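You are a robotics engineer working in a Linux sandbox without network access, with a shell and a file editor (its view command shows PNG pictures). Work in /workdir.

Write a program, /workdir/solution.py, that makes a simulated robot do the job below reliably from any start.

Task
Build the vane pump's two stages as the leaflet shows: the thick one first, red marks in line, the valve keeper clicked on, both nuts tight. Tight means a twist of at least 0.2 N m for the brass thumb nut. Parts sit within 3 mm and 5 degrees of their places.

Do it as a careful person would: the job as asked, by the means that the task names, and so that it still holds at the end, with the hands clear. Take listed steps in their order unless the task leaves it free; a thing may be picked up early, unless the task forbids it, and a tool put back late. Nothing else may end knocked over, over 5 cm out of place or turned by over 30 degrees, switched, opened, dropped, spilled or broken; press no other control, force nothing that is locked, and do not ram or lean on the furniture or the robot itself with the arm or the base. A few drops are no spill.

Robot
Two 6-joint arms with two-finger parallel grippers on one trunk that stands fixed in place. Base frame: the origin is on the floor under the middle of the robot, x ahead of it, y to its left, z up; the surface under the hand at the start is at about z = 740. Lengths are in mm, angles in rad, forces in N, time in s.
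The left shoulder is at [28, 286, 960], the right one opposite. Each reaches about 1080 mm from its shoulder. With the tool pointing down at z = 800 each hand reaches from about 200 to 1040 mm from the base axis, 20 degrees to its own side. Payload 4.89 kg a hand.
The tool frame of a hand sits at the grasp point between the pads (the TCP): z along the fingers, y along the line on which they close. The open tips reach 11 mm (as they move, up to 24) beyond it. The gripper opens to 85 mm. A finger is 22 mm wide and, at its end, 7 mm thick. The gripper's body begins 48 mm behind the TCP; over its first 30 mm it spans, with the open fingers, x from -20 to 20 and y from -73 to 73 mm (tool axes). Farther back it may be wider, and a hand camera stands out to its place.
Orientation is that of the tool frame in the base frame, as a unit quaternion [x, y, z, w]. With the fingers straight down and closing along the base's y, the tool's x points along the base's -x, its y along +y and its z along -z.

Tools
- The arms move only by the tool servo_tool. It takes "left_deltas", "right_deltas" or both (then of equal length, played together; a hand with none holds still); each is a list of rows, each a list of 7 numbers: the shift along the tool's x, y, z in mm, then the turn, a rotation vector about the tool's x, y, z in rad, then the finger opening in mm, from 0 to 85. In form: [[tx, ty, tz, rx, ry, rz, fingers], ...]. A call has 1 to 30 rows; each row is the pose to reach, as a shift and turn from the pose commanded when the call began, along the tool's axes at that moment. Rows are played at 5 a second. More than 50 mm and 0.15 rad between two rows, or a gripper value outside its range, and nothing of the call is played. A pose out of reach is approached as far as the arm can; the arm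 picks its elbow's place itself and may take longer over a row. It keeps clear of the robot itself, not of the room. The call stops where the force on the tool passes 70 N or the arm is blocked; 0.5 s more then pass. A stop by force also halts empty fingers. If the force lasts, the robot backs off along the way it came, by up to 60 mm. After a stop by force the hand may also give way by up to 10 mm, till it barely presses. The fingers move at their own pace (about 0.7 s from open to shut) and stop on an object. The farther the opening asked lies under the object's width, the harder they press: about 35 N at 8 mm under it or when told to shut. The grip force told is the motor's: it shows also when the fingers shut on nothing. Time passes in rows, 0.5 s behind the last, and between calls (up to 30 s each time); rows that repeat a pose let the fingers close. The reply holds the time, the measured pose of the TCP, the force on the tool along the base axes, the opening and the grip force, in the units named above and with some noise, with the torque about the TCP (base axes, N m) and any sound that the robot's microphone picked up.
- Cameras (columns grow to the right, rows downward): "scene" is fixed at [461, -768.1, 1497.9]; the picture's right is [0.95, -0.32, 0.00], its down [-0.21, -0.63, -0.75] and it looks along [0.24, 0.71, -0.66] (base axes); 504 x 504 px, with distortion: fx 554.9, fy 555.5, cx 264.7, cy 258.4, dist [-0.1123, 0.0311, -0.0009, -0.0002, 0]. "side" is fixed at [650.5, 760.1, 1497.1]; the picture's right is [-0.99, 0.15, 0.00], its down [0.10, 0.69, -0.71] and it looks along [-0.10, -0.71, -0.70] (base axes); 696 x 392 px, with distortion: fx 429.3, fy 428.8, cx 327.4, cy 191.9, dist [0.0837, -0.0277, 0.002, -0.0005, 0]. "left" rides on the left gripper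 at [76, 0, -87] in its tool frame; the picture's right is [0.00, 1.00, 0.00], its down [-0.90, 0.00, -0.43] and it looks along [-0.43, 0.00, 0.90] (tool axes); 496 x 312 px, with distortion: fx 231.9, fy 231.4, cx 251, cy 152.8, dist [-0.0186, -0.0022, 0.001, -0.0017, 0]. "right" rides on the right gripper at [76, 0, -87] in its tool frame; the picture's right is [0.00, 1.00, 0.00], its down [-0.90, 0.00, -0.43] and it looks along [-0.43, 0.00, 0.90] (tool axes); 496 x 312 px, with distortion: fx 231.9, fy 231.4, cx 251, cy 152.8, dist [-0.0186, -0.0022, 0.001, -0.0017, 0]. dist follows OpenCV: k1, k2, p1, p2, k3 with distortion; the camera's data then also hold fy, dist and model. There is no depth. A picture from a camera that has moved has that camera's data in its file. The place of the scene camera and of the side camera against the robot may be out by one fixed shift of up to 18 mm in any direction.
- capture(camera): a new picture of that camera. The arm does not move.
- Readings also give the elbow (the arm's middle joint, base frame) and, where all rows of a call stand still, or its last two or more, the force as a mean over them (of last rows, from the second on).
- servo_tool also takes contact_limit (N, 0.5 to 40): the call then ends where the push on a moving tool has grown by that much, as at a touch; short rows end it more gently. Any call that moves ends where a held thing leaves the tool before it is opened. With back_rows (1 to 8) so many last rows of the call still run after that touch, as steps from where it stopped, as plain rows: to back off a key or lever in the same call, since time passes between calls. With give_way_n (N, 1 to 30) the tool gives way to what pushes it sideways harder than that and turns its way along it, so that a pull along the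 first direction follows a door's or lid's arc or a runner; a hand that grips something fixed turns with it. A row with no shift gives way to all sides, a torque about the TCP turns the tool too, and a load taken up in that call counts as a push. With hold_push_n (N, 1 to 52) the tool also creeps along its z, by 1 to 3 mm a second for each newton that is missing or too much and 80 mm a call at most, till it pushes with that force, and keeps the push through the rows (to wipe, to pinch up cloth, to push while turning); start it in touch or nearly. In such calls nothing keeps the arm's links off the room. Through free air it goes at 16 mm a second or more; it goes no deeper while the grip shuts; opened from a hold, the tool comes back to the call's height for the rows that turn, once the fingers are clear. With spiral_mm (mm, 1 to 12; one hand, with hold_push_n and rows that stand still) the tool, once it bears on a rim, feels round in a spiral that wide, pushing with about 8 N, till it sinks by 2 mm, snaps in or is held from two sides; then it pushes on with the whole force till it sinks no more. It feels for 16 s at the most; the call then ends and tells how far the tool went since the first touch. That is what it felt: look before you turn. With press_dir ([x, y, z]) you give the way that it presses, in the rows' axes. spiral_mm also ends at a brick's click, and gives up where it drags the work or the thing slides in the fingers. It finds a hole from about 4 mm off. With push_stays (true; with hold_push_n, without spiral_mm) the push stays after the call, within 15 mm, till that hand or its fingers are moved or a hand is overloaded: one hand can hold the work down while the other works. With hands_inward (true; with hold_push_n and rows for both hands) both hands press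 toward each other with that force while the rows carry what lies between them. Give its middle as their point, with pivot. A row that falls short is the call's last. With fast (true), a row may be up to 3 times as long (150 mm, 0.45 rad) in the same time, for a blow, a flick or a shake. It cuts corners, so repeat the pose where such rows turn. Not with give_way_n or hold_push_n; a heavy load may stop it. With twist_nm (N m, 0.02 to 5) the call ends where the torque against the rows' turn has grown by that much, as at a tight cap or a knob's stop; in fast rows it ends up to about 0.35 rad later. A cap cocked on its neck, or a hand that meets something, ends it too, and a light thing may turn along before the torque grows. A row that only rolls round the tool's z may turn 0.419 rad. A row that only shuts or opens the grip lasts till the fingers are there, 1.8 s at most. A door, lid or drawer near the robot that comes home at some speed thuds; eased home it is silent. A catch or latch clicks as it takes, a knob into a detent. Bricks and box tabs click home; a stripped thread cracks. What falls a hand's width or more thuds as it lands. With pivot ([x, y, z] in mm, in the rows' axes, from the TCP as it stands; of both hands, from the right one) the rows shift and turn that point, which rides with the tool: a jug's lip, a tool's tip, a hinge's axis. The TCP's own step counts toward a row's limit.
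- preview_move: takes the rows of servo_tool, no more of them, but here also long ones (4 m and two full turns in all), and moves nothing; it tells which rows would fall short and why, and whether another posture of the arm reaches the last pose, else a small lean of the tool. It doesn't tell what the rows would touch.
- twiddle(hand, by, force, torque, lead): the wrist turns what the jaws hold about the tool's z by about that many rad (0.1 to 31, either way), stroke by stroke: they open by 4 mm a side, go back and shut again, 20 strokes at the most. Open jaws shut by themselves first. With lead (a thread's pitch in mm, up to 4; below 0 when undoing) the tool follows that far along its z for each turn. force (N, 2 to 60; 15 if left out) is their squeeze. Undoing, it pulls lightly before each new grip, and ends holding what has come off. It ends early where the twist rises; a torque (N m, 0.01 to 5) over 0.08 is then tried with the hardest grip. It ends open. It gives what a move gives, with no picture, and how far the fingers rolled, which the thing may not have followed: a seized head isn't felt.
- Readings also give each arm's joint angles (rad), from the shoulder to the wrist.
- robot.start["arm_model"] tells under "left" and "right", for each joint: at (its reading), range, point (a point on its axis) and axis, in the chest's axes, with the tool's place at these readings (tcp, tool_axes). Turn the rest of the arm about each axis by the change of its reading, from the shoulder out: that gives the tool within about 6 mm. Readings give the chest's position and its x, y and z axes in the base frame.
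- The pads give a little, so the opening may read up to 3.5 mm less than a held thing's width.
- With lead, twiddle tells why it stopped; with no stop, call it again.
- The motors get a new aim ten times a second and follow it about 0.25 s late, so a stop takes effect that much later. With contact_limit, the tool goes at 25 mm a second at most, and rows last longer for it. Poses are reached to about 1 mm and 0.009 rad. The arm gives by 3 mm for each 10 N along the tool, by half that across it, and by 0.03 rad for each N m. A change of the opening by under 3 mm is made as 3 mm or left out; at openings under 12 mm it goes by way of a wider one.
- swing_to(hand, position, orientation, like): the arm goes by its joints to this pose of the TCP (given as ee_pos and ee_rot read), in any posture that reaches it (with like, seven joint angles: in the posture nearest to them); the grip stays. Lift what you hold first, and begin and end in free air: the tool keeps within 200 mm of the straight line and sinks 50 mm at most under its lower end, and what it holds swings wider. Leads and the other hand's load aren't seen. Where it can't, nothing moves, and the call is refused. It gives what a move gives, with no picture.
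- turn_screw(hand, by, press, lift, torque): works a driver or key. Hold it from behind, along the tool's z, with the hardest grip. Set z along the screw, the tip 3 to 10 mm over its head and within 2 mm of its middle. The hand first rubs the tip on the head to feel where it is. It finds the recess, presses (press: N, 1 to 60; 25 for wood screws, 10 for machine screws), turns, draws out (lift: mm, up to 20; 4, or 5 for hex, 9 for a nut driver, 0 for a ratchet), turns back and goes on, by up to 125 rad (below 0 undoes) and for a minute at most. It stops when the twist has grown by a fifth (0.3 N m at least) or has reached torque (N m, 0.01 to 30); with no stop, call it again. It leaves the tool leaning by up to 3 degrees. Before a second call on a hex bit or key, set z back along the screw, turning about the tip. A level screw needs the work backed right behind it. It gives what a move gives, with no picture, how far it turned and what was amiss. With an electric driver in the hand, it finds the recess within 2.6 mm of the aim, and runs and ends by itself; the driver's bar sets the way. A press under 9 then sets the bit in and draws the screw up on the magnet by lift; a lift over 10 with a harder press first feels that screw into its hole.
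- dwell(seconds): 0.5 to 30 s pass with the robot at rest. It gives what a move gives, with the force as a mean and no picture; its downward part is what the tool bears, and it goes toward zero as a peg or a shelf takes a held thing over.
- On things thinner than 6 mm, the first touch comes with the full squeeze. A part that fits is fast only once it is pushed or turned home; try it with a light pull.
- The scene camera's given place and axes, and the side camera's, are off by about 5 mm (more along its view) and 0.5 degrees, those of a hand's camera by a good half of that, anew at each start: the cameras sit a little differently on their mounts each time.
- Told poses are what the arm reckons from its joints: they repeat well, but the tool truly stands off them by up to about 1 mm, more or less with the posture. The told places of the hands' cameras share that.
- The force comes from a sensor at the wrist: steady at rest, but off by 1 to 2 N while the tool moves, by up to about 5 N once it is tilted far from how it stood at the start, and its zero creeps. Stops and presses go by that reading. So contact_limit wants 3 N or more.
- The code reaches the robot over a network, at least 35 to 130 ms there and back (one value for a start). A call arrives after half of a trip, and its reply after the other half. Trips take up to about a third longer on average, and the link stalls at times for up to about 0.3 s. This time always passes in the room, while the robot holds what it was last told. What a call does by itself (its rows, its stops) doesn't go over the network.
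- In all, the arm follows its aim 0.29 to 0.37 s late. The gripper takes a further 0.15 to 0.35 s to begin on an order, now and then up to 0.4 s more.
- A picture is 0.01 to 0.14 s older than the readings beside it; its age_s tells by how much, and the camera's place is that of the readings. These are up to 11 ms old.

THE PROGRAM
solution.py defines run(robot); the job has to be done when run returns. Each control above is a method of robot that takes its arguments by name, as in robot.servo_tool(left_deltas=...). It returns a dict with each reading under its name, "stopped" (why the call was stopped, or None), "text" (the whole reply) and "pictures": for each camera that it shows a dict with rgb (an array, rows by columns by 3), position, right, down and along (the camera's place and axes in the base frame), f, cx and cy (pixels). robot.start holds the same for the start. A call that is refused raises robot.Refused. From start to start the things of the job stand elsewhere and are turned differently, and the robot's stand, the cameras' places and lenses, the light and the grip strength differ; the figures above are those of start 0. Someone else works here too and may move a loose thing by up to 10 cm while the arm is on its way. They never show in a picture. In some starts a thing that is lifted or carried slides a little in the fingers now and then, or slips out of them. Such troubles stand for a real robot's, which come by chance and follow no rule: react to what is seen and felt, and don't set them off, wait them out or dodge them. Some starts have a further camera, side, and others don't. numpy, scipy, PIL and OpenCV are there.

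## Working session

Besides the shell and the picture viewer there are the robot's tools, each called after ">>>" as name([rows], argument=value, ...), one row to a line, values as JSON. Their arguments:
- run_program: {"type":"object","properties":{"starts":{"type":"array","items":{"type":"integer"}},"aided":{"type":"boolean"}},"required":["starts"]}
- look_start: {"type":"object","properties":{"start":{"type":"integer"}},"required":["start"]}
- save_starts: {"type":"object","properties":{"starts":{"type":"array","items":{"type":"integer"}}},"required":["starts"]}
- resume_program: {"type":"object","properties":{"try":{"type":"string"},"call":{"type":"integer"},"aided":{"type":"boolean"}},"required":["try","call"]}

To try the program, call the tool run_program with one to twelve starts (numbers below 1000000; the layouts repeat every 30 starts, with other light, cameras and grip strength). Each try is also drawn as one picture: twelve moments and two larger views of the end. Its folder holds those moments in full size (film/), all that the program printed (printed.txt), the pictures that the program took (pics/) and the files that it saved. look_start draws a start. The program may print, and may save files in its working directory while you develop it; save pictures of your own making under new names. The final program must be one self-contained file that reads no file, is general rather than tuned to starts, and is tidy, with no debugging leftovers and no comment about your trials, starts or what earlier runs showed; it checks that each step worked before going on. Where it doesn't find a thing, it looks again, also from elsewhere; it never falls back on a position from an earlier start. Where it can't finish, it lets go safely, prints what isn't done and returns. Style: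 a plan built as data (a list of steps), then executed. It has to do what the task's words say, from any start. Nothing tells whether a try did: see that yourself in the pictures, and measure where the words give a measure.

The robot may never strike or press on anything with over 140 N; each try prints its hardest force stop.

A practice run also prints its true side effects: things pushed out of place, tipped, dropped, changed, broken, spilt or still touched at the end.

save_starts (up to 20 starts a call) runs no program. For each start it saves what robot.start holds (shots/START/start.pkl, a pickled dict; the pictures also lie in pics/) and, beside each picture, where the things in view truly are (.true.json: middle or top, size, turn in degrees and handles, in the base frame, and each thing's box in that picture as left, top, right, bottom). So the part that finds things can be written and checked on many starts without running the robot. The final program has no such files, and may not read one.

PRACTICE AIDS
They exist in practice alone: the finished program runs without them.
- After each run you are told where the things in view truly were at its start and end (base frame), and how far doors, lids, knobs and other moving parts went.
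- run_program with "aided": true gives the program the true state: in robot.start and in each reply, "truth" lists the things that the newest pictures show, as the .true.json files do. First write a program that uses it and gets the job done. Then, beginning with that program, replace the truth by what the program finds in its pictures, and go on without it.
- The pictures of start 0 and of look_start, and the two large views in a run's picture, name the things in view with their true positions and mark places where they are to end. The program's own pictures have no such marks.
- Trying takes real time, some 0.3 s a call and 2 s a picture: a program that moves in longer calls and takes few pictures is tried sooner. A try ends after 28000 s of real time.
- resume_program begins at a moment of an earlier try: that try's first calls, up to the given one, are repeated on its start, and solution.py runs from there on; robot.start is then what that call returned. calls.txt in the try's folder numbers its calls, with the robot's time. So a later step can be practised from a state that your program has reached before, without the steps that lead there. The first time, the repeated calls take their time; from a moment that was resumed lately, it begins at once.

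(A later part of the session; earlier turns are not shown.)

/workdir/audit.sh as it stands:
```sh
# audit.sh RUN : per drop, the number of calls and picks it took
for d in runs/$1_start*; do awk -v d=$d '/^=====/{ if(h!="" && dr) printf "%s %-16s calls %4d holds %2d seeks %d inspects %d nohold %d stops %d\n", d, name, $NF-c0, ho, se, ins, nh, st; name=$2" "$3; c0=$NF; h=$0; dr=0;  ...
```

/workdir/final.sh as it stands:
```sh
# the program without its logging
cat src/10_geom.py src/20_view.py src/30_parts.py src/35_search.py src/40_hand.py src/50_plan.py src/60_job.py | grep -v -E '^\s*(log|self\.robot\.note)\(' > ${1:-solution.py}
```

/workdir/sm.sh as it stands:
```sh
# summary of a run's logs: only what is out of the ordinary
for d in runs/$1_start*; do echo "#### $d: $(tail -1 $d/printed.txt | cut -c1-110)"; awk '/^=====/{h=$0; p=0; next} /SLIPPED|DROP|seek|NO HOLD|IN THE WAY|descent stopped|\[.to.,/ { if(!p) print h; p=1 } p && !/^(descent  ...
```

>>> run_program(starts=[126,127,128,129,131,132,133,134,135,136])

```text
start 126: the program ran to its end; ended at 1551 s after 594 calls; force stops 0; side effects: none; picture: runs/060_start126/film.png
truly, at the start (base frame, mm): thick stator middle [693.0, 217.0, 753.0], turned -34.0 degrees; thick rotor middle [773.0, 34.0, 753.0], turned 130.0 degrees; long vane middle [493.0, -151.0, 761.0], turned -104.0 degrees; long vane middle [483.0, -190.0, 761.0], turned -104.0 degrees; thin stator middle [591.0, 263.0, 749.0], turned -89.0 degrees; thin rotor middle [756.0, 393.0, 749.0], turned -163.0 degrees; short vane middle [538.0, 1.0, 749.0], turned 87.0 degrees; short vane middle [574.0, -29.0, 759.0], turned -97.0 degrees; black middle plate middle [477.0, 147.0, 745.0], turned -34.0 degrees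; silver end plate middle [568.0, 400.0, 755.0], turned 20.0 degrees; exhaust valve middle [403.0, -143.0, 745.0], turned 136.0 degrees; inlet strainer middle [442.0, -65.0, 755.0], turned -12.0 degrees; blue oil baffle middle [699.0, -200.0, 756.0], turned -102.0 degrees; spacer sleeve middle [664.0, -324.0, 753.0], turned 169.0 degrees; spacer sleeve middle [534.0, 63.0, 753.0], turned -81.0 degrees; valve keeper middle [562.0, -336.0, 746.0], turned -163.0 degrees
truly, at the end (base frame, mm): thick stator middle [620.0, 70.0, 781.0], turned -90.0 degrees; thick rotor middle [624.0, 70.0, 781.0], turned -89.0 degrees; long vane middle [624.0, 84.0, 781.0], turned 91.0 degrees; long vane middle [624.0, 56.0, 781.0], turned 91.0 degrees; thin stator middle [620.0, 69.0, 813.0], turned -90.0 degrees; thin rotor middle [624.0, 70.0, 813.0], turned 88.0 degrees; short vane middle [624.0, 84.0, 813.0], turned -92.0 degrees; short vane middle [623.0, 55.0, 813.0], turned -90.0 degrees; black middle plate middle [620.0, 70.0, 799.0], turned -89.0 degrees; silver end plate middle [619.0, 70.0, 837.0], turned -90.0 degrees; exhaust valve middle [603.0, 69.0, 839.0], turned -103.0 degrees; inlet strainer middle [620.0, -12.0, 765.0], turned 78.0 degrees; blue oil baffle middle [621.0, 70.0, 862.0], turned 90.0 degrees; spacer sleeve middle [620.0, 106.0, 847.0], turned -159.0 degrees; spacer sleeve middle [620.0, 34.0, 847.0], turned -81.0 degrees; valve keeper middle [603.0, 70.0, 851.0], turned -104.0 degrees
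The pump is built.

start 127: the program ran to its end; ended at 1702 s after 673 calls; force stops 0; side effects: none; picture: runs/060_start127/film.png
truly, at the start (base frame, mm): thick stator middle [735.0, 333.0, 753.0], turned 172.0 degrees; thick rotor middle [801.0, 140.0, 753.0], turned -170.0 degrees; long vane middle [514.0, -149.0, 761.0], turned -90.0 degrees; long vane middle [514.0, -189.0, 761.0], turned -90.0 degrees; thin stator middle [526.0, 56.0, 749.0], turned 152.0 degrees; thin rotor middle [694.0, 224.0, 749.0], turned -140.0 degrees; short vane middle [582.0, -40.0, 749.0], turned 128.0 degrees; short vane middle [477.0, -23.0, 749.0], turned 49.0 degrees; black middle plate middle [523.0, 197.0, 745.0], turned 98.0 degrees; silver end plate middle [514.0, 352.0, 755.0], turned 19.0 degrees; exhaust valve middle [605.0, 196.0, 745.0], turned 149.0 degrees; inlet strainer middle [570.0, -310.0, 755.0], turned -56.0 degrees; blue oil baffle middle [668.0, -264.0, 756.0], turned -57.0 degrees; spacer sleeve middle [445.0, -2.0, 753.0], turned 84.0 degrees; spacer sleeve middle [799.0, -27.0, 753.0], turned -119.0 degrees; valve keeper middle [509.0, -327.0, 746.0], turned -93.0 degrees
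truly, at the end (base frame, mm): thick stator middle [670.0, 20.0, 781.0], turned -90.0 degrees; thick rotor middle [673.0, 20.0, 781.0], turned 90.0 degrees; long vane middle [673.0, 5.0, 781.0], turned 88.0 degrees; long vane middle [673.0, 34.0, 781.0], turned 90.0 degrees; thin stator middle [670.0, 20.0, 813.0], turned -90.0 degrees; thin rotor middle [674.0, 20.0, 813.0], turned 90.0 degrees; short vane middle [673.0, 5.0, 813.0], turned 90.0 degrees; short vane middle [673.0, 34.0, 813.0], turned 90.0 degrees; black middle plate middle [670.0, 21.0, 799.0], turned -90.0 degrees; silver end plate middle [670.0, 21.0, 837.0], turned -90.0 degrees; exhaust valve middle [654.0, 21.0, 839.0], turned 59.0 degrees; inlet strainer middle [670.0, -63.0, 765.0], turned 62.0 degrees; blue oil baffle middle [670.0, 20.0, 862.0], turned 90.0 degrees; spacer sleeve middle [669.0, -16.0, 847.0], turned 84.0 degrees; spacer sleeve middle [670.0, 56.0, 847.0], turned -118.0 degrees; valve keeper middle [654.0, 21.0, 851.0], turned -3.0 degrees
The thick rotor slipped out of the fingers.
The thin stator slipped out of the fingers.
The thin rotor slipped out of the fingers.
The pump is built.

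start 128: the program ran to its end; ended at 1644 s after 645 calls; force stops 0; side effects: none; picture: runs/060_start128/film.png
truly, at the start (base frame, mm): thick stator middle [537.0, 132.0, 753.0], turned 93.0 degrees; thick rotor middle [778.0, 18.0, 753.0], turned 63.0 degrees; long vane middle [532.0, -182.0, 761.0], turned -85.0 degrees; long vane middle [535.0, -222.0, 761.0], turned -85.0 degrees; thin stator middle [765.0, 204.0, 749.0], turned 114.0 degrees; thin rotor middle [487.0, 244.0, 749.0], turned -47.0 degrees; short vane middle [591.0, -186.0, 749.0], turned 55.0 degrees; short vane middle [600.0, -148.0, 749.0], turned -42.0 degrees; black middle plate middle [498.0, 6.0, 745.0], turned -89.0 degrees; silver end plate middle [604.0, 326.0, 755.0], turned -44.0 degrees; exhaust valve middle [651.0, -418.0, 745.0], turned -3.0 degrees; inlet strainer middle [622.0, -321.0, 755.0], turned 34.0 degrees; blue oil baffle middle [769.0, -278.0, 756.0], turned -103.0 degrees; spacer sleeve middle [576.0, -27.0, 753.0], turned -82.0 degrees; spacer sleeve middle [659.0, -198.0, 753.0], turned 50.0 degrees; valve keeper middle [444.0, 88.0, 746.0], turned -77.0 degrees
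truly, at the end (base frame, mm): thick stator middle [671.0, 21.0, 781.0], turned -90.0 degrees; thick rotor middle [673.0, 20.0, 781.0], turned -90.0 degrees; long vane middle [673.0, 35.0, 781.0], turned 90.0 degrees; long vane middle [673.0, 6.0, 781.0], turned 89.0 degrees; thin stator middle [670.0, 20.0, 813.0], turned -90.0 degrees; thin rotor middle [674.0, 20.0, 813.0], turned -90.0 degrees; short vane middle [674.0, 5.0, 813.0], turned 89.0 degrees; black middle plate middle [670.0, 20.0, 799.0], turned -90.0 degrees; silver end plate middle [671.0, 20.0, 837.0], turned -90.0 degrees; exhaust valve middle [655.0, 20.0, 839.0], turned 122.0 degrees; inlet strainer middle [670.0, -62.0, 765.0], turned 129.0 degrees; blue oil baffle middle [670.0, 19.0, 862.0], turned 90.0 degrees; spacer sleeve middle [669.0, 56.0, 847.0], turned -81.0 degrees; spacer sleeve middle [670.0, -16.0, 847.0], turned 79.0 degrees; valve keeper middle [655.0, 20.0, 851.0], turned -111.0 degrees; brass thumb nut middle [670.0, -16.0, 872.0], turned 21.0 degrees
The pump is built.

start 129: the program ran to its end; ended at 1481 s after 560 calls; force stops 0; side effects: none; picture: runs/060_start129/film.png
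truly, at the start (base frame, mm): thick stator middle [628.0, 280.0, 753.0], turned -172.0 degrees; thick rotor middle [537.0, 254.0, 753.0], turned -158.0 degrees; long vane middle [552.0, -123.0, 761.0], turned -89.0 degrees; long vane middle [552.0, -163.0, 761.0], turned -89.0 degrees; thin stator middle [548.0, 95.0, 749.0], turned 89.0 degrees; thin rotor middle [475.0, 159.0, 749.0], turned 32.0 degrees; short vane middle [524.0, -16.0, 749.0], turned 22.0 degrees; short vane middle [533.0, -54.0, 749.0], turned 34.0 degrees; black middle plate middle [757.0, 265.0, 745.0], turned 57.0 degrees; silver end plate middle [495.0, 344.0, 755.0], turned 75.0 degrees; exhaust valve middle [692.0, -378.0, 745.0], turned -119.0 degrees; inlet strainer middle [479.0, -176.0, 755.0], turned -153.0 degrees; blue oil baffle middle [743.0, -185.0, 756.0], turned -101.0 degrees; spacer sleeve middle [473.0, 84.0, 753.0], turned 11.0 degrees; spacer sleeve middle [645.0, -416.0, 753.0], turned -1.0 degrees; valve keeper middle [791.0, -52.0, 746.0], turned 108.0 degrees
truly, at the end (base frame, mm): thick stator middle [670.0, 20.0, 781.0], turned -90.0 degrees; thick rotor middle [674.0, 20.0, 781.0], turned 90.0 degrees; long vane middle [674.0, 34.0, 781.0], turned 90.0 degrees; long vane middle [674.0, 5.0, 781.0], turned 91.0 degrees; thin stator middle [671.0, 20.0, 813.0], turned -90.0 degrees; thin rotor middle [673.0, 20.0, 813.0], turned -90.0 degrees; short vane middle [673.0, 5.0, 813.0], turned -90.0 degrees; short vane middle [674.0, 35.0, 813.0], turned 90.0 degrees; black middle plate middle [670.0, 20.0, 799.0], turned -90.0 degrees; silver end plate middle [669.0, 20.0, 837.0], turned -90.0 degrees; exhaust valve middle [653.0, 20.0, 839.0], turned -29.0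 degrees; inlet strainer middle [670.0, -61.0, 765.0], turned -61.0 degrees; blue oil baffle middle [670.0, 19.0, 862.0], turned 90.0 degrees; spacer sleeve middle [669.0, 56.0, 847.0], turned -24.0 degrees; spacer sleeve middle [670.0, -16.0, 847.0], turned 59.0 degrees; valve keeper middle [653.0, 20.0, 851.0], turned 77.0 degrees
The pump is built.

start 131: the program ran to its end; ended at 1686 s after 658 calls; force stops 0; side effects: none; picture: runs/060_start131/film.png
truly, at the start (base frame, mm): thick stator middle [776.0, 263.0, 753.0], turned -99.0 degrees; thick rotor middle [735.0, 368.0, 753.0], turned -53.0 degrees; long vane middle [671.0, -160.0, 761.0], turned -102.0 degrees; long vane middle [663.0, -199.0, 761.0], turned -102.0 degrees; thin stator middle [662.0, 163.0, 749.0], turned 10.0 degrees; thin rotor middle [899.0, 247.0, 749.0], turned -40.0 degrees; short vane middle [594.0, -107.0, 749.0], turned 110.0 degrees; short vane middle [554.0, -162.0, 749.0], turned 4.0 degrees; black middle plate middle [647.0, -11.0, 745.0], turned -61.0 degrees; silver end plate middle [602.0, 295.0, 755.0], turned 115.0 degrees; exhaust valve middle [884.0, -367.0, 745.0], turned -156.0 degrees; inlet strainer middle [724.0, -415.0, 755.0], turned 4.0 degrees; blue oil baffle middle [798.0, -214.0, 756.0], turned -115.0 degrees; spacer sleeve middle [906.0, -77.0, 753.0], turned 63.0 degrees; spacer sleeve middle [913.0, 67.0, 753.0], turned -77.0 degrees; valve keeper middle [666.0, -334.0, 746.0], turned 154.0 degrees
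truly, at the end (base frame, mm): thick stator middle [770.0, 20.0, 781.0], turned -89.0 degrees; thick rotor middle [774.0, 20.0, 781.0], turned -90.0 degrees; long vane middle [774.0, 5.0, 781.0], turned -90.0 degrees; long vane middle [774.0, 34.0, 781.0], turned 91.0 degrees; thin stator middle [770.0, 20.0, 813.0], turned -90.0 degrees; thin rotor middle [774.0, 20.0, 813.0], turned -91.0 degrees; short vane middle [774.0, 34.0, 813.0], turned 89.0 degrees; black middle plate middle [770.0, 19.0, 799.0], turned -90.0 degrees; silver end plate middle [769.0, 20.0, 837.0], turned -90.0 degrees; exhaust valve middle [753.0, 19.0, 839.0], turned -64.0 degrees; inlet strainer middle [769.0, -63.0, 765.0], turned 95.0 degrees; blue oil baffle middle [770.0, 19.0, 862.0], turned -90.0 degrees; spacer sleeve middle [770.0, -16.0, 847.0], turned 104.0 degrees; spacer sleeve middle [769.0, 56.0, 847.0], turned -47.0 degrees; valve keeper middle [753.0, 20.0, 851.0], turned -145.0 degrees; brass thumb nut middle [770.0, 56.0, 872.0], turned -145.0 degrees
The thick rotor slipped out of the fingers.
The spacer sleeve slipped out of the fingers.
The pump is built.

start 132: the program ran to its end; ended at 1543 s after 606 calls; force stops 0; side effects: none; picture: runs/060_start132/film.png
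truly, at the start (base frame, mm): thick stator middle [667.0, 241.0, 753.0], turned -56.0 degrees; thick rotor middle [526.0, 247.0, 753.0], turned 100.0 degrees; long vane middle [431.0, -131.0, 761.0], turned -93.0 degrees; long vane middle [429.0, -171.0, 761.0], turned -93.0 degrees; thin stator middle [405.0, 418.0, 749.0], turned 76.0 degrees; thin rotor middle [424.0, 167.0, 749.0], turned -84.0 degrees; short vane middle [554.0, -40.0, 759.0], turned -128.0 degrees; short vane middle [489.0, -267.0, 749.0], turned -96.0 degrees; black middle plate middle [434.0, 260.0, 745.0], turned -16.0 degrees; silver end plate middle [596.0, 371.0, 755.0], turned -164.0 degrees; exhaust valve middle [444.0, 66.0, 745.0], turned -51.0 degrees; inlet strainer middle [557.0, -330.0, 755.0], turned -14.0 degrees; blue oil baffle middle [541.0, -236.0, 756.0], turned -94.0 degrees; spacer sleeve middle [366.0, 146.0, 753.0], turned -119.0 degrees; spacer sleeve middle [492.0, -102.0, 753.0], turned -57.0 degrees; valve keeper middle [345.0, -40.0, 746.0], turned 137.0 degrees
truly, at the end (base frame, mm): thick stator middle [570.0, 70.0, 781.0], turned -90.0 degrees; thick rotor middle [573.0, 70.0, 781.0], turned -90.0 degrees; long vane middle [572.0, 86.0, 781.0], turned 91.0 degrees; long vane middle [573.0, 55.0, 781.0], turned 90.0 degrees; thin stator middle [570.0, 70.0, 813.0], turned -90.0 degrees; thin rotor middle [573.0, 70.0, 813.0], turned 89.0 degrees; short vane middle [573.0, 54.0, 813.0], turned -91.0 degrees; short vane middle [574.0, 84.0, 813.0], turned 89.0 degrees; black middle plate middle [570.0, 70.0, 799.0], turned -90.0 degrees; silver end plate middle [569.0, 70.0, 837.0], turned -90.0 degrees; exhaust valve middle [553.0, 70.0, 839.0], turned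 -112.0 degrees; inlet strainer middle [571.0, -12.0, 765.0], turned 103.0 degrees; blue oil baffle middle [570.0, 69.0, 862.0], turned 90.0 degrees; spacer sleeve middle [569.0, 34.0, 847.0], turned -179.0 degrees; spacer sleeve middle [570.0, 106.0, 847.0], turned 5.0 degrees; valve keeper middle [553.0, 70.0, 851.0], turned -161.0 degrees
The pump is built.

start 133: the program ran to its end; ended at 2557 s after 1039 calls; force stops 0; side effects: none; picture: runs/060_start133/film.png
truly, at the start (base frame, mm): thick stator middle [646.0, 126.0, 753.0], turned -28.0 degrees; thick rotor middle [911.0, 355.0, 753.0], turned 64.0 degrees; long vane middle [651.0, -87.0, 761.0], turned -88.0 degrees; long vane middle [652.0, -127.0, 761.0], turned -88.0 degrees; thin stator middle [819.0, 331.0, 749.0], turned 167.0 degrees; thin rotor middle [776.0, 450.0, 749.0], turned 167.0 degrees; short vane middle [720.0, -53.0, 749.0], turned 12.0 degrees; short vane middle [743.0, 34.0, 759.0], turned -108.0 degrees; black middle plate middle [696.0, 369.0, 745.0], turned -99.0 degrees; silver end plate middle [591.0, 429.0, 755.0], turned 36.0 degrees; exhaust valve middle [883.0, 251.0, 745.0], turned 32.0 degrees; inlet strainer middle [675.0, 20.0, 755.0], turned 80.0 degrees; blue oil baffle middle [803.0, -154.0, 756.0], turned -57.0 degrees; spacer sleeve middle [730.0, -313.0, 753.0], turned -95.0 degrees; spacer sleeve middle [896.0, 146.0, 753.0], turned 42.0 degrees; valve keeper middle [604.0, 52.0, 746.0], turned 83.0 degrees
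truly, at the end (base frame, mm): thick stator middle [770.0, 121.0, 781.0], turned -90.0 degrees; thick rotor middle [773.0, 120.0, 781.0], turned -91.0 degrees; thin stator middle [771.0, 120.0, 813.0], turned -90.0 degrees; thin rotor middle [773.0, 120.0, 813.0], turned 91.0 degrees; short vane middle [774.0, 106.0, 813.0], turned -91.0 degrees; black middle plate middle [770.0, 119.0, 799.0], turned -90.0 degrees; silver end plate middle [771.0, 121.0, 837.0], turned -90.0 degrees; exhaust valve middle [754.0, 120.0, 839.0], turned -34.0 degrees; inlet strainer middle [770.0, 38.0, 765.0], turned 152.0 degrees; blue oil baffle middle [770.0, 120.0, 862.0], turned 90.0 degrees; spacer sleeve middle [769.0, 156.0, 847.0], turned 144.0 degrees; spacer sleeve middle [769.0, 84.0, 847.0], turned 42.0 degrees; valve keeper middle [755.0, 121.0, 851.0], turned 78.0 degrees; brass thumb nut middle [770.0, 156.0, 872.0], turned -120.0 degrees; brass thumb nut middle [770.0, 84.0, 872.0], turned -121.0 degrees; red vial middle [660.0, -450.0, 777.0], turned -90.0 degrees
The short vane slipped out of the fingers.
The spacer sleeve slipped out of the fingers.
The spacer sleeve slipped out of the fingers.
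The oil baffle slipped out of the fingers.
The oil baffle slipped out of the fingers.
The thumb nut slipped out of the fingers.
The thumb nut slipped out of the fingers.
The inlet strainer slipped out of the fingers.
The pump is built.

start 134: the program ran to its end; ended at 1646 s after 638 calls; force stops 0; side effects: none; picture: runs/060_start134/film.png
truly, at the start (base frame, mm): thick stator middle [644.0, 407.0, 753.0], turned 72.0 degrees; thick rotor middle [786.0, 483.0, 753.0], turned 83.0 degrees; long vane middle [625.0, -16.0, 761.0], turned -77.0 degrees; long vane middle [634.0, -55.0, 761.0], turned -77.0 degrees; thin stator middle [638.0, 302.0, 749.0], turned -174.0 degrees; thin rotor middle [729.0, 446.0, 749.0], turned 105.0 degrees; short vane middle [834.0, 91.0, 749.0], turned 8.0 degrees; short vane middle [600.0, 118.0, 749.0], turned 143.0 degrees; black middle plate middle [551.0, 187.0, 745.0], turned 89.0 degrees; silver end plate middle [537.0, 505.0, 755.0], turned 55.0 degrees; exhaust valve middle [811.0, 252.0, 745.0], turned -123.0 degrees; inlet strainer middle [618.0, 216.0, 755.0], turned 61.0 degrees; blue oil baffle middle [749.0, -95.0, 756.0], turned -79.0 degrees; spacer sleeve middle [582.0, -208.0, 753.0], turned 125.0 degrees; spacer sleeve middle [635.0, 174.0, 753.0], turned -78.0 degrees; valve keeper middle [842.0, -8.0, 746.0], turned -140.0 degrees
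truly, at the end (base frame, mm): thick stator middle [720.0, 171.0, 781.0], turned -90.0 degrees; thick rotor middle [724.0, 170.0, 781.0], turned -90.0 degrees; thin stator middle [720.0, 171.0, 813.0], turned -90.0 degrees; thin rotor middle [723.0, 170.0, 813.0], turned -90.0 degrees; short vane middle [724.0, 185.0, 813.0], turned -90.0 degrees; black middle plate middle [721.0, 171.0, 799.0], turned -90.0 degrees; silver end plate middle [719.0, 170.0, 837.0], turned -90.0 degrees; exhaust valve middle [703.0, 170.0, 839.0], turned 180.0 degrees; inlet strainer middle [719.0, 88.0, 765.0], turned 122.0 degrees; blue oil baffle middle [720.0, 170.0, 862.0], turned 90.0 degrees; spacer sleeve middle [719.0, 206.0, 847.0], turned 156.0 degrees; spacer sleeve middle [720.0, 134.0, 847.0], turned -48.0 degrees; valve keeper middle [703.0, 170.0, 851.0], turned -138.0 degrees; brass thumb nut middle [720.0, 134.0, 872.0], turned -62.0 degrees; brass thumb nut middle [720.0, 206.0, 872.0], turned 38.0 degrees; yellow vial middle [610.0, -450.0, 777.0], turned -90.0 degrees
The end plate slipped out of the fingers.
The pump is built.

start 135: the program ran to its end; ended at 1500 s after 578 calls; force stops 0; side effects: none; picture: runs/060_start135/film.png
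truly, at the start (base frame, mm): thick stator middle [674.0, 220.0, 753.0], turned 115.0 degrees; thick rotor middle [602.0, 463.0, 753.0], turned -125.0 degrees; long vane middle [427.0, 23.0, 761.0], turned -94.0 degrees; long vane middle [424.0, -16.0, 761.0], turned -94.0 degrees; thin stator middle [464.0, 321.0, 749.0], turned 133.0 degrees; thin rotor middle [522.0, 515.0, 749.0], turned 135.0 degrees; short vane middle [579.0, -46.0, 749.0], turned -178.0 degrees; short vane middle [362.0, -140.0, 749.0], turned -154.0 degrees; black middle plate middle [419.0, 128.0, 745.0], turned 24.0 degrees; silver end plate middle [403.0, 453.0, 755.0], turned -143.0 degrees; exhaust valve middle [662.0, 49.0, 745.0], turned 52.0 degrees; inlet strainer middle [348.0, -103.0, 755.0], turned -22.0 degrees; blue oil baffle middle [677.0, -148.0, 756.0], turned -107.0 degrees; spacer sleeve middle [424.0, 211.0, 753.0], turned -134.0 degrees; spacer sleeve middle [557.0, -259.0, 753.0], turned 118.0 degrees; valve keeper middle [501.0, -62.0, 746.0], turned 138.0 degrees
truly, at the end (base frame, mm): thick stator middle [570.0, 119.0, 781.0], turned -90.0 degrees; thick rotor middle [573.0, 120.0, 781.0], turned 90.0 degrees; long vane middle [573.0, 134.0, 781.0], turned 90.0 degrees; long vane middle [573.0, 106.0, 781.0], turned 90.0 degrees; thin stator middle [570.0, 119.0, 813.0], turned -90.0 degrees; thin rotor middle [573.0, 120.0, 813.0], turned -89.0 degrees; short vane middle [573.0, 134.0, 813.0], turned -89.0 degrees; short vane middle [574.0, 105.0, 813.0], turned -89.0 degrees; black middle plate middle [570.0, 120.0, 799.0], turned -90.0 degrees; silver end plate middle [569.0, 120.0, 837.0], turned -90.0 degrees; exhaust valve middle [553.0, 120.0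, 839.0], turned 82.0 degrees; inlet strainer middle [569.0, 38.0, 765.0], turned 62.0 degrees; blue oil baffle middle [571.0, 119.0, 862.0], turned -90.0 degrees; spacer sleeve middle [570.0, 84.0, 847.0], turned 160.0 degrees; spacer sleeve middle [570.0, 155.0, 847.0], turned -152.0 degrees; valve keeper middle [553.0, 120.0, 851.0], turned 164.0 degrees
The pump is built.

start 136: the program ran to its end; ended at 1442 s after 549 calls; force stops 0; side effects: none; picture: runs/060_start136/film.png
truly, at the start (base frame, mm): thick stator middle [865.0, 372.0, 753.0], turned 45.0 degrees; thick rotor middle [751.0, 417.0, 753.0], turned 7.0 degrees; long vane middle [550.0, -136.0, 761.0], turned -90.0 degrees; long vane middle [549.0, -176.0, 761.0], turned -90.0 degrees; thin stator middle [683.0, 326.0, 749.0], turned 38.0 degrees; thin rotor middle [514.0, 265.0, 749.0], turned 134.0 degrees; short vane middle [574.0, -322.0, 749.0], turned 49.0 degrees; short vane middle [554.0, 70.0, 749.0], turned -91.0 degrees; black middle plate middle [529.0, 166.0, 745.0], turned 19.0 degrees; silver end plate middle [518.0, 354.0, 755.0], turned -11.0 degrees; exhaust valve middle [767.0, 99.0, 745.0], turned -144.0 degrees; inlet strainer middle [700.0, -99.0, 755.0], turned 121.0 degrees; blue oil baffle middle [675.0, -197.0, 756.0], turned -128.0 degrees; spacer sleeve middle [494.0, -101.0, 753.0], turned -120.0 degrees; spacer sleeve middle [501.0, 20.0, 753.0], turned 99.0 degrees; valve keeper middle [775.0, -44.0, 746.0], turned 157.0 degrees
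truly, at the end (base frame, mm): thick stator middle [670.0, 70.0, 781.0], turned -90.0 degrees; thick rotor middle [674.0, 70.0, 781.0], turned -90.0 degrees; long vane middle [674.0, 85.0, 781.0], turned 92.0 degrees; long vane middle [674.0, 55.0, 781.0], turned 90.0 degrees; thin stator middle [670.0, 71.0, 813.0], turned -90.0 degrees; thin rotor middle [674.0, 70.0, 813.0], turned 89.0 degrees; short vane middle [674.0, 56.0, 813.0], turned 89.0 degrees; short vane middle [674.0, 85.0, 813.0], turned -91.0 degrees; black middle plate middle [670.0, 71.0, 799.0], turned -90.0 degrees; silver end plate middle [669.0, 70.0, 837.0], turned -90.0 degrees; exhaust valve middle [653.0, 69.0, 839.0], turned -54.0 degrees; inlet strainer middle [670.0, -13.0, 765.0], turned -150.0 degrees; blue oil baffle middle [670.0, 70.0, 862.0], turned -90.0 degrees; spacer sleeve middle [670.0, 106.0, 847.0], turned -90.0 degrees; spacer sleeve middle [670.0, 35.0, 847.0], turned 100.0 degrees; valve keeper middle [653.0, 70.0, 851.0], turned 155.0 degrees
The pump is built.
```

```bash
cd /workdir && sh audit.sh 060; grep -h "^pump\|^calibration" runs/060*/log.txt | awk '{print $1,$2,$3}' | sort | uniq -c | sort -k2 | head -40; sh sm.sh 060 170 28
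```

```text
runs/060_start127 thick rotor      calls   57 holds  2 seeks 0 inspects 4 nohold 0 stops 0
runs/060_start127 thin stator      calls   59 holds  2 seeks 0 inspects 3 nohold 0 stops 0
runs/060_start127 thin rotor       calls   80 holds  2 seeks 1 inspects 3 nohold 0 stops 0
runs/060_start131 thick rotor      calls   45 holds  2 seeks 0 inspects 3 nohold 0 stops 0
runs/060_start131 spacer sleeve    calls   90 holds  2 seeks 1 inspects 3 nohold 0 stops 0
runs/060_start133 short vane       calls   50 holds  2 seeks 0 inspects 3 nohold 0 stops 0
runs/060_start133 spacer sleeve    calls   58 holds  2 seeks 0 inspects 4 nohold 0 stops 0
runs/060_start133 spacer sleeve    calls  130 holds  4 seeks 1 inspects 5 nohold 0 stops 0
runs/060_start133 oil baffle       calls  112 holds  3 seeks 1 inspects 5 nohold 0 stops 0
runs/060_start133 thumb nut        calls  102 holds  2 seeks 1 inspects 3 nohold 0 stops 0
runs/060_start133 thumb nut        calls  121 holds  3 seeks 1 inspects 4 nohold 0 stops 0
runs/060_start133 inlet strainer   last       holds  1 seeks 0 inspects 1 nohold 0 stops 0
runs/060_start134 end plate        calls   92 holds  2 seeks 1 inspects 3 nohold 0 stops 0
      2 calibration left 0.62
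      2 calibration left 0.63
      1 calibration left 0.64
      4 calibration left 0.65
      1 calibration left 0.66
      1 calibration right 0.61
      1 calibration right 0.62
      3 calibration right 0.63
      3 calibration right 0.64
      2 calibration right 0.65
      1 pump 0.38 [766.7,
      1 pump 0.48 [767.6,
      1 pump 0.54 [669.8,
      1 pump 0.55 [718.6,
      1 pump 0.56 [666.1,
      1 pump 0.57 [668.5,
      1 pump 0.57 [670.6,
      1 pump 0.58 [617.2,
      1 pump 0.6 [573.3,
      1 pump 0.61 [572.9,
#### runs/060_start126: The pump is built.
===== thick rotor call 82
seek False [[[781.4, 86.3, 752.8], 0.54, 0]] ['TRUE', []]
inspect thick rotor 0.7 0 [781.5, 86.2, 753.5] lead 0.5 
hold right 3.4 seat width 35.5 tool [-0.0, 0.0, 40.5] [0.0, 0.0, -1.0]
hover 0.72 [0.1, -0.1, 0.0]
placed 2 [-0.4, 0.1, 0.4] 0.75 
#### runs/060_start127: The pump is built.
===== thick rotor call 86
SLIPPED [772.5, 112.4, 844.7]
inspect thick rotor 0.73 0 [784.9, 124.7, 753.0] lead 0.53 
inspect thick rotor 0.69 0 [784.7, 124.8, 753.4] closer 4 0.56 
inspect thick rotor 0.71 0 [784.8, 124.8, 753.3] lead 0.53 
hold left 2.8 seat width 35.5 tool [-0.0, 0.0, 40.5] [0.0, 0.0, -1.0]
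hover 0.72 [0.3, 0.1, 0.0]
placed 2 [0.2, 0.1, -0.6] 0.73 
===== thin stator call 224
SLIPPED [536.2, 53.2, 874.9]
inspect thin stator 0.75 0 [529.3, 55.7, 749.3] lead 0.69 
inspect thin stator 0.76 0 [529.3, 55.6, 749.3] lead 0.69 
hold left 1.9 seat width 58 tool [0.0, -0.0, 25.7] [-0.0, 0.0, -1.0]
hover 0.79 [0.2, -0.1, 0.0]
placed 2 [0.2, 0.2, 0.4] 0.7 
===== thin rotor call 283
SLIPPED [687.3, 152.8, 895.3]
inspect thin rotor 0.05 90 [716.3, 202.9, 757.9] lead 0.01 
seek False [[[685.2, 159.9, 749.5], 0.69, 0]] ['TRUE', []]
inspect thin rotor 0.69 0 [685.6, 159.7, 749.0] lead 0.54 
hold left 5.5 seat width 35.5 tool [-0.0, 0.0, 32.5] [0.0, 0.0, -1.0]
hover 0.72 [0.3, -0.0, 0.0]
placed 2 [0.3, 0.4, 0.4] 0.74 
#### runs/060_start128: The pump is built.
===== thin stator call 219
seek False [[[788.2, 157.8, 748.5], 0.7, 0]] ['TRUE', []]
inspect thin stator 0.74 0 [788.7, 157.7, 748.6] lead 0.68 
hold left 2.4 seat width 58 tool [0.0, -0.0, 25.7] [-0.0, 0.0, -1.0]
hover 0.71 [-0.2, -0.9, 0.0]
placed 2 [0.5, -0.8, 0.1] 0.73 
#### runs/060_start129: The pump is built.
#### runs/060_start131: The pump is built.
===== thick rotor call 100
SLIPPED [734.6, 366.1, 805.8]
inspect thick rotor 0.7 0 [736.3, 368.2, 752.4] lead 0.45 
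inspect thick rotor 0.72 0 [736.2, 368.3, 752.3] lead 0.5 
hold left 3.5 seat width 35.5 tool [-0.0, 0.0, 40.5] [0.0, 0.0, -1.0]
hover 0.55 [0.0, -0.6, 0.0]
placed 2 [0.0, 0.0, 0.0] 0.66 
===== spacer sleeve call 418
SLIPPED [810.5, -39.6, 927.8]
inspect spacer sleeve 0.08 90 [896.6, -84.7, 747.0] lead 0.04 
seek False [[[852.1, -54.1, 753.2], 0.44, 0], [[806.0, 17.1, 763.0], 0.19, 0], [[821.4, 17.6, 756.9], 0.13, 90], [[801.4, -19.9, 781.0], 0.13, 0]] ['TRUE', []]
inspect spacer sleeve 0.58 0 [852.1, -54.2, 753.5] lead 0.39 
hold right 1.9 seat width 14 tool [-0.0, 0.0, 36.9] [0.0, 0.0, -1.0]
hover 0.76 [0.4, -0.2, 0.0]
placed 2 [-0.5, 0.4, 1.4] 0.48 
#### runs/060_start132: The pump is built.
===== thick rotor call 83
seek False [[[610.8, 260.6, 752.8], 0.67, 0], [[304.3, 467.4, 757.9], 0.13, 90]] ['TRUE', []]
inspect thick rotor 0.73 0 [611.0, 260.4, 753.1] lead 0.47 
hold left 3.2 seat width 35.5 tool [0.0, -0.0, 40.5] [-0.0, 0.0, -1.0]
hover 0.76 [-0.0, 0.6, 0.0]
placed 2 [0.3, 0.1, -0.1] 0.73 
#### runs/060_start133: The pump is built.
===== thick stator call 67
seek False [[[620.8, 185.9, 753.7], 0.73, 0]] ['TRUE', []]
inspect thick stator 0.77 0 [621.8, 185.7, 753.3] lead 0.67 
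hold left 2.6 seat width 58 tool [-0.0, 0.0, 34.7] [0.0, 0.0, -1.0]
hover 0.74 [0.3, -0.1, 0.0]
placed 2 [0.2, 0.7, -0.1] 0.74 
===== short vane call 314
hold right 7.3 ['to', [660.5, 89.6, 740.0], 1.0] width 12.0 tool [0.0, 15.5, 28.7] [-0.0, -0.39, -0.92]
hover 0.57 [0.0, 0.3, 0.0]
down [-0.7, 0.9, 1.1] [0.3, 0.9, 0.5] stopped in row 7 (right hand): the force on the tool changed by as much as was asked; the commanded pose now lies on the row's line,
inspect short vane 0.65 0 [720.0, -53.8, 749.6] lead 0.78 
hold left 7.4 seat width 5 tool [2.3, 0.0, 33.9] [0.03, 0.0, -1.0]
hover 0.61 [0.9, -0.1, 0.0]
slot [-0.2, 0.3, -0.0] 1.2 ['TRUE', []]
placed 2 [-0.0, 1.1, 1.5] 0.47 
===== short vane call 359
SLIPPED [686.3, 99.5, 924.9]
inspect short vane 0.59 0 [671.0, 95.3, 748.9] lead 0.51 
inspect short vane 0.59 0 [671.3, 95.3, 749.1] lead 0.53 
hold left 3.5 seat width 5 tool [2.3, -0.0, 33.9] [0.03, 0.0, -1.0]
hover 0.63 [-0.0, 0.3, 0.0]
slot [-0.1, -0.2, 0.0] 0.9 ['TRUE', []]
placed 2 [-0.3, -0.3, 0.9] 0.44 
skews [1.0, -0.1, 1.7] ['TRUE', []]
===== spacer sleeve call 491
SLIPPED [730.4, -313.3, 802.1]
inspect spacer sleeve 0.39 90 [740.1, -294.5, 747.0] lead 0.32 
inspect spacer sleeve 0.42 90 [740.2, -294.6, 747.2] closer 4 0.4 
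#### runs/060_start134: The pump is built.
===== end plate call 316
SLIPPED [648.3, 302.2, 810.4]
inspect end plate 0.03 0 [516.1, 494.2, 746.0] lead 0.0 
pin 0
seek False [[[618.9, 356.0, 746.4], 0.71, 0], [[765.7, 188.6, 769.0], 0.25, 90]] ['TRUE', []]
inspect end plate 0.74 0 [619.3, 355.8, 746.3] lead 0.51 
pin 0
hold left 2.9 seat width 58 tool [-0.0, 0.0, 21.7] [0.0, 0.0, -1.0]
hover 0.72 [0.1, -0.3, 0.0]
placed 2 [-0.5, -0.4, 0.6] 0.64 
#### runs/060_start135: The pump is built.
#### runs/060_start136: The pump is built.
```

```bash
cd /workdir && sh final.sh && sed -n '/^# -* the plan/,/^# -* getting about/p' solution.py | head -80; grep -n "^# ---" solution.py; sed -n '/^class Planner/,/def gauge/p' solution.py
```

```text
# ---------------------------------------------------------------- the plan

class Grip(NamedTuple):
    """How a part is held: its width between the pads and the tips' place over its foot."""
    width: float
    tips: float
    aside: float = 0.0
    lean: float = 0.0


GRIPS = {
    THICK_STATOR: Grip(58, 15), THIN_STATOR: Grip(58, 6), MIDDLE_PLATE: Grip(58, 2), END_PLATE: Grip(58, 2),
    THICK_ROTOR: Grip(35.5, 17), THIN_ROTOR: Grip(35.5, 9),
    LONG_VANE: Grip(5, 17, 3.2, -0.035), SHORT_VANE: Grip(5, 9, 3.2, -0.035),
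    VALVE: Grip(12, 4), KEEPER: Grip(14, 3), SLEEVE: Grip(14, 12), BAFFLE: Grip(44, -0.5),
    NUT: Grip(25.5, 5), STRAINER: Grip(22, 23),
}


class Step(NamedTuple):
    """A part, its seat in the pump's frame, the height where it meets its guide, and what finishes it.

    Let go, it slides down by drop into a bore where the fingers can't follow, or it stays short of its seat
    until the finish takes it home.
    """
    kind: Kind
    seat: tuple
    entry: float
    drop: float = 0.0
    short: float = 0.0
    finish: str = None


PLAN = [
    Step(THICK_STATOR, (0, 0, 28), STUD_TOP),
    Step(THICK_ROTOR, (0, SHAFT_Y, 28), SHAFT_TOP, drop=10.5),
    Step(LONG_VANE, (VANE_X, SHAFT_Y, 28), 54, drop=11),
    Step(LONG_VANE, (-VANE_X, SHAFT_Y, 28), 54, drop=11, finish="square"),
    Step(MIDDLE_PLATE, (0, 0, 54), STUD_TOP),
    Step(THIN_STATOR, (0, 0, 64), STUD_TOP),
    Step(THIN_ROTOR, (0, SHAFT_Y, 64), SHAFT_TOP, drop=10.5),
    Step(SHORT_VANE, (VANE_X, SHAFT_Y, 64), 82, drop=11),
    Step(SHORT_VANE, (-VANE_X, SHAFT_Y, 64), 82, drop=11, finish="square"),
    Step(END_PLATE, (0, 0, 82), STUD_TOP),
    Step(VALVE, (0, PIN_Y, 94), 112),
    Step(KEEPER, (0, PIN_Y, 105), 112, short=2, finish="click"),
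    Step(SLEEVE, (STUD, 0, 94), STUD_TOP),
    Step(SLEEVE, (-STUD, 0, 94), STUD_TOP),
    Step(BAFFLE, (0, 0, 120), STUD_TOP),
    Step(NUT, (STUD, 0, 124), STUD_TOP, short=6, finish="tighten"),
    Step(NUT, (-STUD, 0, 124), STUD_TOP, short=6, finish="tighten"),
    Step(STRAINER, (PORT_X, 0, 10), 30),
]
TIGHT, FIRM, PITCH = 0.3, 0.4, 1.0


# ---------------------------------------------------------------- getting about
26:# ---------------------------------------------------------------- poses (4 x 4 matrices)
99:# ---------------------------------------------------------------- shapes
341:# ---------------------------------------------------------------- pictures
549:# ---------------------------------------------------------------- the pump and its parts
655:# ---------------------------------------------------------------- searching the table
896:# ---------------------------------------------------------------- the arms
1011:# ---------------------------------------------------------------- the plan
1067:# ---------------------------------------------------------------- getting about
1177:# ---------------------------------------------------------------- finding things
1371:# ---------------------------------------------------------------- choosing a grip
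1579:# ---------------------------------------------------------------- building
class Planner(Lookout):
    """Chooses the hand and the grip."""

    def __init__(self, robot):
        super().__init__(robot)
        self.misses = []

    def effort(self, hand, pose, width, others):
        """What speaks against a tool pose: it is tight, twists the wrist, turns the camera outward or has failed."""
        posture = hand.posture(pose)
        if not (hand.reaches(pose) and hand.reaches(raised(pose, 60))):
            return np.inf
        shut = Body(jaws(round(width)), pose)
        gap = min(Body(gripper(round(width + SPARE)), pose).gap(others, 12), shut.gap(others, 12),
                  min(body.distance(posture.joints, 80) for body in (self.pump, self.leaflet)) - 60)
        tight = max(0, 0.4 - min(gap, shut.skin[:, 2].min() - TABLE))
        if tight > 3:
            return np.inf
        outward = pose[:2, 0] @ unit(pose[:2, 3] - (400, self.pump.pose[1, 3]))
        missed = sum(np.less(apart(pose, miss), (5, 0.15)).all() for miss in self.misses)
        return (12 - gap) * 0.3 + 30 * tight + abs(posture.roll) ** 3 / 15 + 0.5 * outward + 20 * missed

    def hand_cost(self, hand, place):
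        """What speaks against a hand: the place lies on the other side of the pump, or the other hand is at work."""
        return 0.02 * max(0, -hand.sign * (place[1] - self.pump.pose[1, 3])) + (hand is not self.busy)

    def plan_fitting(self, part, step):
        """The best hold that takes an upright part straight to its seat."""
        kind, grip, others = part.kind, GRIPS[part.kind], self.obstacles(but=part)
        starts = [part.body.pose @ spin for spin in kind.turns]
        seats = [self.pump.pose @ shift(*step.seat) @ spin for spin in kind.turns]
        asides = (0, 10, -10, 22, -22) if kind.shape.radius > 40 else (0,)
        flips, solid = (0, np.pi) if kind.period else (0,), kind.shape.solids[0]
        ways = sorted((25 * abs(lean) + 0.4 * abs(aside) + 4 * higher + self.hand_cost(hand, part.body.middle),
                       lean, aside, higher, index, flip)
                      for lean in (0, 0.2, -0.2, 0.4, -0.4) for aside in asides for higher in (0, 1, 2)
                      for index, hand in enumerate(self.hands) for flip in flips)
        best = NO_HOLD
        for cost, lean, aside, higher, index, flip in ways:
            if cost >= min(best.cost, 25):
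                break
            hand, slope = self.hands[index], abs(np.sin(lean))
            if grip.tips + higher + max(0, 11 - solid.a) * slope > solid.z1 - 2:
                continue
            tool = (shift(grip.aside + aside, 0, grip.tips + higher + 11 * slope) @ turn((grip.lean + lean) * Y)
                    @ turn(flip * Z) @ pinch((0, 0, 0), 0, grip.width))
            taking = [self.effort(hand, pose @ tool, grip.width, others) for pose in starts]
            if cost + min(taking) >= best.cost:
                continue
            leaving = [self.effort(hand, raised(pose, step.drop + step.short) @ tool, grip.width, self.fixtures)
                       if hand.reaches(at_height(pose, TABLE + OVER_STUDS) @ tool) else np.inf for pose in seats]
            start, end = starts[np.argmin(taking)], seats[np.argmin(leaving)]
            hold = Hold(cost + min(taking) + min(leaving), hand, tool, grip.width, start, end, to_seat=True)
            best = min(best, hold, key=lambda hold: hold.cost)
        return best

    def plan_righting(self, part):
        """The best hold that brings a part into the open and, by a quarter turn at most, nearer to standing upright."""
        others, holds = self.obstacles(but=part), []
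        for frame in pinch_frames(part):
            local = Body(part.kind.shape, inv(frame) @ part.body.pose)
            width, needed = np.ptp(local.skin[:, 1]), -np.arctan2(local.pose[0, 2], local.pose[2, 2])
            needed = needed % np.pi if part.kind.reversible else (needed + 2.6) % (2 * np.pi) - 2.6
            if abs(local.pose[1, 2]) > 0.9:
                needed = np.pi / 2 * (part.kind.shape.radius > 40)
            ways = [(lean, aside, 0, 8 * abs(lean) + 0.2 * abs(aside))
                    for lean in (0, 0.4, -0.4) for aside in (0, 7, -7, 14, -14)]
            if needed > 0.2:
                tipping = min(needed, np.pi / 2)
                ways += [(more - tipping / 3, 0, tipping, 10 * abs(more) - 5) for more in (0, 0.16, -0.16)]
            for lean, aside, tipping, cost in ways:
                tips, depth = bite(local.skin, frame[2, :3], lean, aside, tipping)
                pose, end = frame @ pinch(tips, lean, width), turn(tipping * Y) @ local.pose
                upright = abs(end[2, 2]) if part.kind.reversible else end[2, 2]
                cost += 35 * (1 - upright) + 6 * max(0, 4.2 - depth) ** 2
                holds += [Hold(cost + self.hand_cost(hand, frame[:3, 3]) + self.effort(hand, pose, width, others), hand,
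                               inv(part.body.pose) @ pose, width, part.body.pose, end) for hand in self.hands]
        best = min(holds, key=lambda hold: hold.cost, default=NO_HOLD)
        if best.cost == np.inf:
            return best
        turned = Body(part.kind.shape, best.end)
        return best._replace(end=self.free_place(best.hand, turned, best.tool, best.width, others, part.body.middle))

    def free_place(self, hand, body, tool, width, others, near):
        """A pose on the open table at which the hand can set a body down that is held and turned like this.

        If possible, it is within reach of the hand that is nearer to the pump too.
        """
        level = shift(*-body.middle[:2], TABLE - body.skin[:, 2].min()) @ body.pose
        spots = [self.pump.pose[:3, 3] + (ahead, aside, 0)
                 for ahead in range(-200, 101, 30) for aside in range(-390, 331, 30)]
        size = norm(body.skin - body.middle, axis=1).max()
        rooms = [min(other.distance(spot + np.outer((3, 10), Z), 200) for other in others) - size for spot in spots]
        fitter = min(self.hands, key=lambda other: norm(other.root - self.pump.pose[:3, 3]))
        costs = [0.02 * norm((spot - near)[:2]) + 0.3 * max(0, 45 - room) + self.hand_cost(hand, spot)
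                 + 0.3 * max(0, fitter.posture(shift(*spot + 35 * Z) @ DOWN).stretch - 770)
                 for spot, room in zip(spots, rooms)]
        best, least = None, np.inf
        for index in np.argsort(costs)[:25]:
            for yaw in np.arange(12) * np.pi / 6 if costs[index] < least else ():
                pose = placed(*spots[index][:2], 0, yaw) @ level
                heading = hand.posture(pose @ tool).heading
                outward = abs((pose @ tool)[:2, 2] @ (np.cos(heading), np.sin(heading)))
                cost = costs[index] + self.effort(hand, pose @ tool, width, others) + 4 * outward
                if cost < least:
                    best, least = pose, cost
        if best is None:
            raise Stuck("no free place is within reach")
        return best

    def plan(self, part, step):
        """The next move of a part: to its seat if that is easy, or else into the open and upright."""
        ready = part.body.pose[2, 2] > 0.7 and (not part.kind.marked or self.read_mark(part))
        hold = self.plan_fitting(part, step) if ready else NO_HOLD
        if hold.cost > AWKWARD:
            righting = self.plan_righting(part)
            hold = righting if righting.cost + 15 < hold.cost else hold
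        return hold

    def in_the_way(self, part, hold):
        """A loose neighbour that hems a part in and is itself much easier to take, or None."""
        if hold.cost <= 2 * AWKWARD:
            return None
        near = (other for other in self.stock if other is not part and part.body.gap([other.body]) < 20)
        return next((other for other in near if self.plan_righting(other).cost + AWKWARD < hold.cost), None)

    def way_out(self, part):
        """The level shift that runs a part into nothing and gives a hand more room over it."""
        others, handy = self.obstacles(but=part), (500, self.pump.pose[1, 3])

        def room(way):
            passing = (Body(part.kind.shape, shift(*share * way + 7 * Z) @ part.body.pose) for share in (0.3, 0.6, 1))
            over = part.body.middle + way + [50 * Z]
            return (20 * min(body.gap(others, 3) for body in passing) - 0.3 * norm(over[0, :2] - handy)
                    + min(body.distance(over, 120) for body in others))

        return max((carry(turn(yaw * Z), 45 * X) for yaw in np.arange(12) * np.pi / 6), key=room)

    def plan_dragging(self, part):
        """The best place for the shut finger tips on a part's top, to draw it out of a tight spot."""
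        others, way, face = self.obstacles(but=part), self.way_out(part), part.body.face
        top = face[np.argmax(face[:, 2] + 0.002 * face @ way - 0.2 * norm(face - part.body.middle, axis=1))]
        poses = [placed(*top, yaw) @ pinch((0, 0, 0), lean, 0) @ shift(-11)
                 for lean in (-0.15, -0.4, -0.65) for yaw in np.arange(12) * np.pi / 6]
        holds = (Hold(self.effort(hand, pose, 0, others) + self.effort(hand, shift(*way) @ pose, 0, others), hand,
                      inv(part.body.pose) @ pose, 0, part.body.pose, shift(*way) @ part.body.pose)
                 for hand in self.hands for pose in poses)
        return min(holds, key=lambda hold: hold.cost)


# ---------------------------------------------------------------- building

class Builder(Planner):
    """Carries out the steps."""

    def pick_up(self, part, hold):
        """Takes the part, if it is still where it was seen. Tells whether it is in the fingers."""
        hand, kind, goal = hold.hand, part.kind, hold.start @ hold.tool
        up = unit(np.cross(np.cross(goal[:3, 1], Z), goal[:3, 1]))
        over = part.body.skin[:, 2].max() - Body(jaws(round(hold.width)), goal).skin[:, 2].min()
        to_floor, over = over > np.ptp(part.body.skin[:, 2]) - 1, min(over, 15)
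        if not self.travel(hand, shift(*up * (over + 28)) @ goal, hold.width + SPARE):
            self.misses.append(goal)
            return False
        seen = judge([hand.look()], kind, Body(kind.shape, hold.start), self.fixtures,
                     freedom((3 * X, 3 * Y)), (5, 3, 2, 1.5, 1.5))
        if seen.merit < min(0.35, 0.7 * part.merit) or apart(seen.body.pose, hold.start)[0] > 3.5:
            self.misses.append(goal)
            return False
        planned, goal = goal, seen.body.pose @ hold.tool
        hand.move(shift(*up * (over + 4)) @ goal, rest=0)
        hand.move(raised(goal, -1.2 * to_floor), stride=5, contact_limit=4, rest=2)
        if apart(hand.pose, goal)[0] < 2.5:
            hand.grip(hold.width - 9)
        if not hand.asked + 2 < hand.opening < hold.width + 3:
            self.misses.append(planned)
            hand.grip(hold.width + SPARE)
            hand.move(shift(*up * (over + 10)) @ hand.pose)
            return False
        held = inv(hold.tool)
        held[[0, 2], 3] = (inv(hand.pose) @ seen.body.pose)[[0, 2], 3]
        hand.held = Body(kind.shape, held)
        self.stock.remove(part)
        hand.move(raised(hand.pose, 25), stride=10, rest=2)
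        self.gauge(hand, kind)
        return True

    def gauge(self, hand, kind):
```

```bash
cd /workdir && cat src/50_plan.py; grep -n -i "trial\|start [0-9]\|earlier run\|debug\|truth\|log(\|note(\|open(" solution.py; awk 'length>120' solution.py
```

```text
# ---------------------------------------------------------------- the plan

class Grip(NamedTuple):
    """How a part is held: its width between the pads and the tips' place over its foot."""
    width: float
    tips: float
    aside: float = 0.0
    lean: float = 0.0


GRIPS = {
    THICK_STATOR: Grip(58, 15), THIN_STATOR: Grip(58, 6), MIDDLE_PLATE: Grip(58, 2), END_PLATE: Grip(58, 2),
    THICK_ROTOR: Grip(35.5, 17), THIN_ROTOR: Grip(35.5, 9),
    LONG_VANE: Grip(5, 17, 3.2, -0.035), SHORT_VANE: Grip(5, 9, 3.2, -0.035),
    VALVE: Grip(12, 4), KEEPER: Grip(14, 3), SLEEVE: Grip(14, 12), BAFFLE: Grip(44, -0.5),
    NUT: Grip(25.5, 5), STRAINER: Grip(22, 23),
}


class Step(NamedTuple):
    """A part, its seat in the pump's frame, the height where it meets its guide, and what finishes it.

    Let go, it slides down by drop into a bore where the fingers can't follow, or it stays short of its seat
    until the finish takes it home.
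    """
    kind: Kind
    seat: tuple
    entry: float
    drop: float = 0.0
    short: float = 0.0
    finish: str = None


PLAN = [
    Step(THICK_STATOR, (0, 0, 28), STUD_TOP),
    Step(THICK_ROTOR, (0, SHAFT_Y, 28), SHAFT_TOP, drop=10.5),
    Step(LONG_VANE, (VANE_X, SHAFT_Y, 28), 54, drop=11),
    Step(LONG_VANE, (-VANE_X, SHAFT_Y, 28), 54, drop=11, finish="square"),
    Step(MIDDLE_PLATE, (0, 0, 54), STUD_TOP),
    Step(THIN_STATOR, (0, 0, 64), STUD_TOP),
    Step(THIN_ROTOR, (0, SHAFT_Y, 64), SHAFT_TOP, drop=10.5),
    Step(SHORT_VANE, (VANE_X, SHAFT_Y, 64), 82, drop=11),
    Step(SHORT_VANE, (-VANE_X, SHAFT_Y, 64), 82, drop=11, finish="square"),
    Step(END_PLATE, (0, 0, 82), STUD_TOP),
    Step(VALVE, (0, PIN_Y, 94), 112),
    Step(KEEPER, (0, PIN_Y, 105), 112, short=2, finish="click"),
    Step(SLEEVE, (STUD, 0, 94), STUD_TOP),
    Step(SLEEVE, (-STUD, 0, 94), STUD_TOP),
    Step(BAFFLE, (0, 0, 120), STUD_TOP),
    Step(NUT, (STUD, 0, 124), STUD_TOP, short=6, finish="tighten"),
    Step(NUT, (-STUD, 0, 124), STUD_TOP, short=6, finish="tighten"),
    Step(STRAINER, (PORT_X, 0, 10), 30),
]
TIGHT, FIRM, PITCH = 0.3, 0.4, 1.0
438:        now, before = (np.log(image + 12) for image in (self.smooth, before))
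```

```bash
cd /workdir && sh final.sh && md5sum solution.py && cp solution.py old/final_061.py
```

```text
ad1cc97538d51b09a3665fd662ce3eb5  solution.py
```

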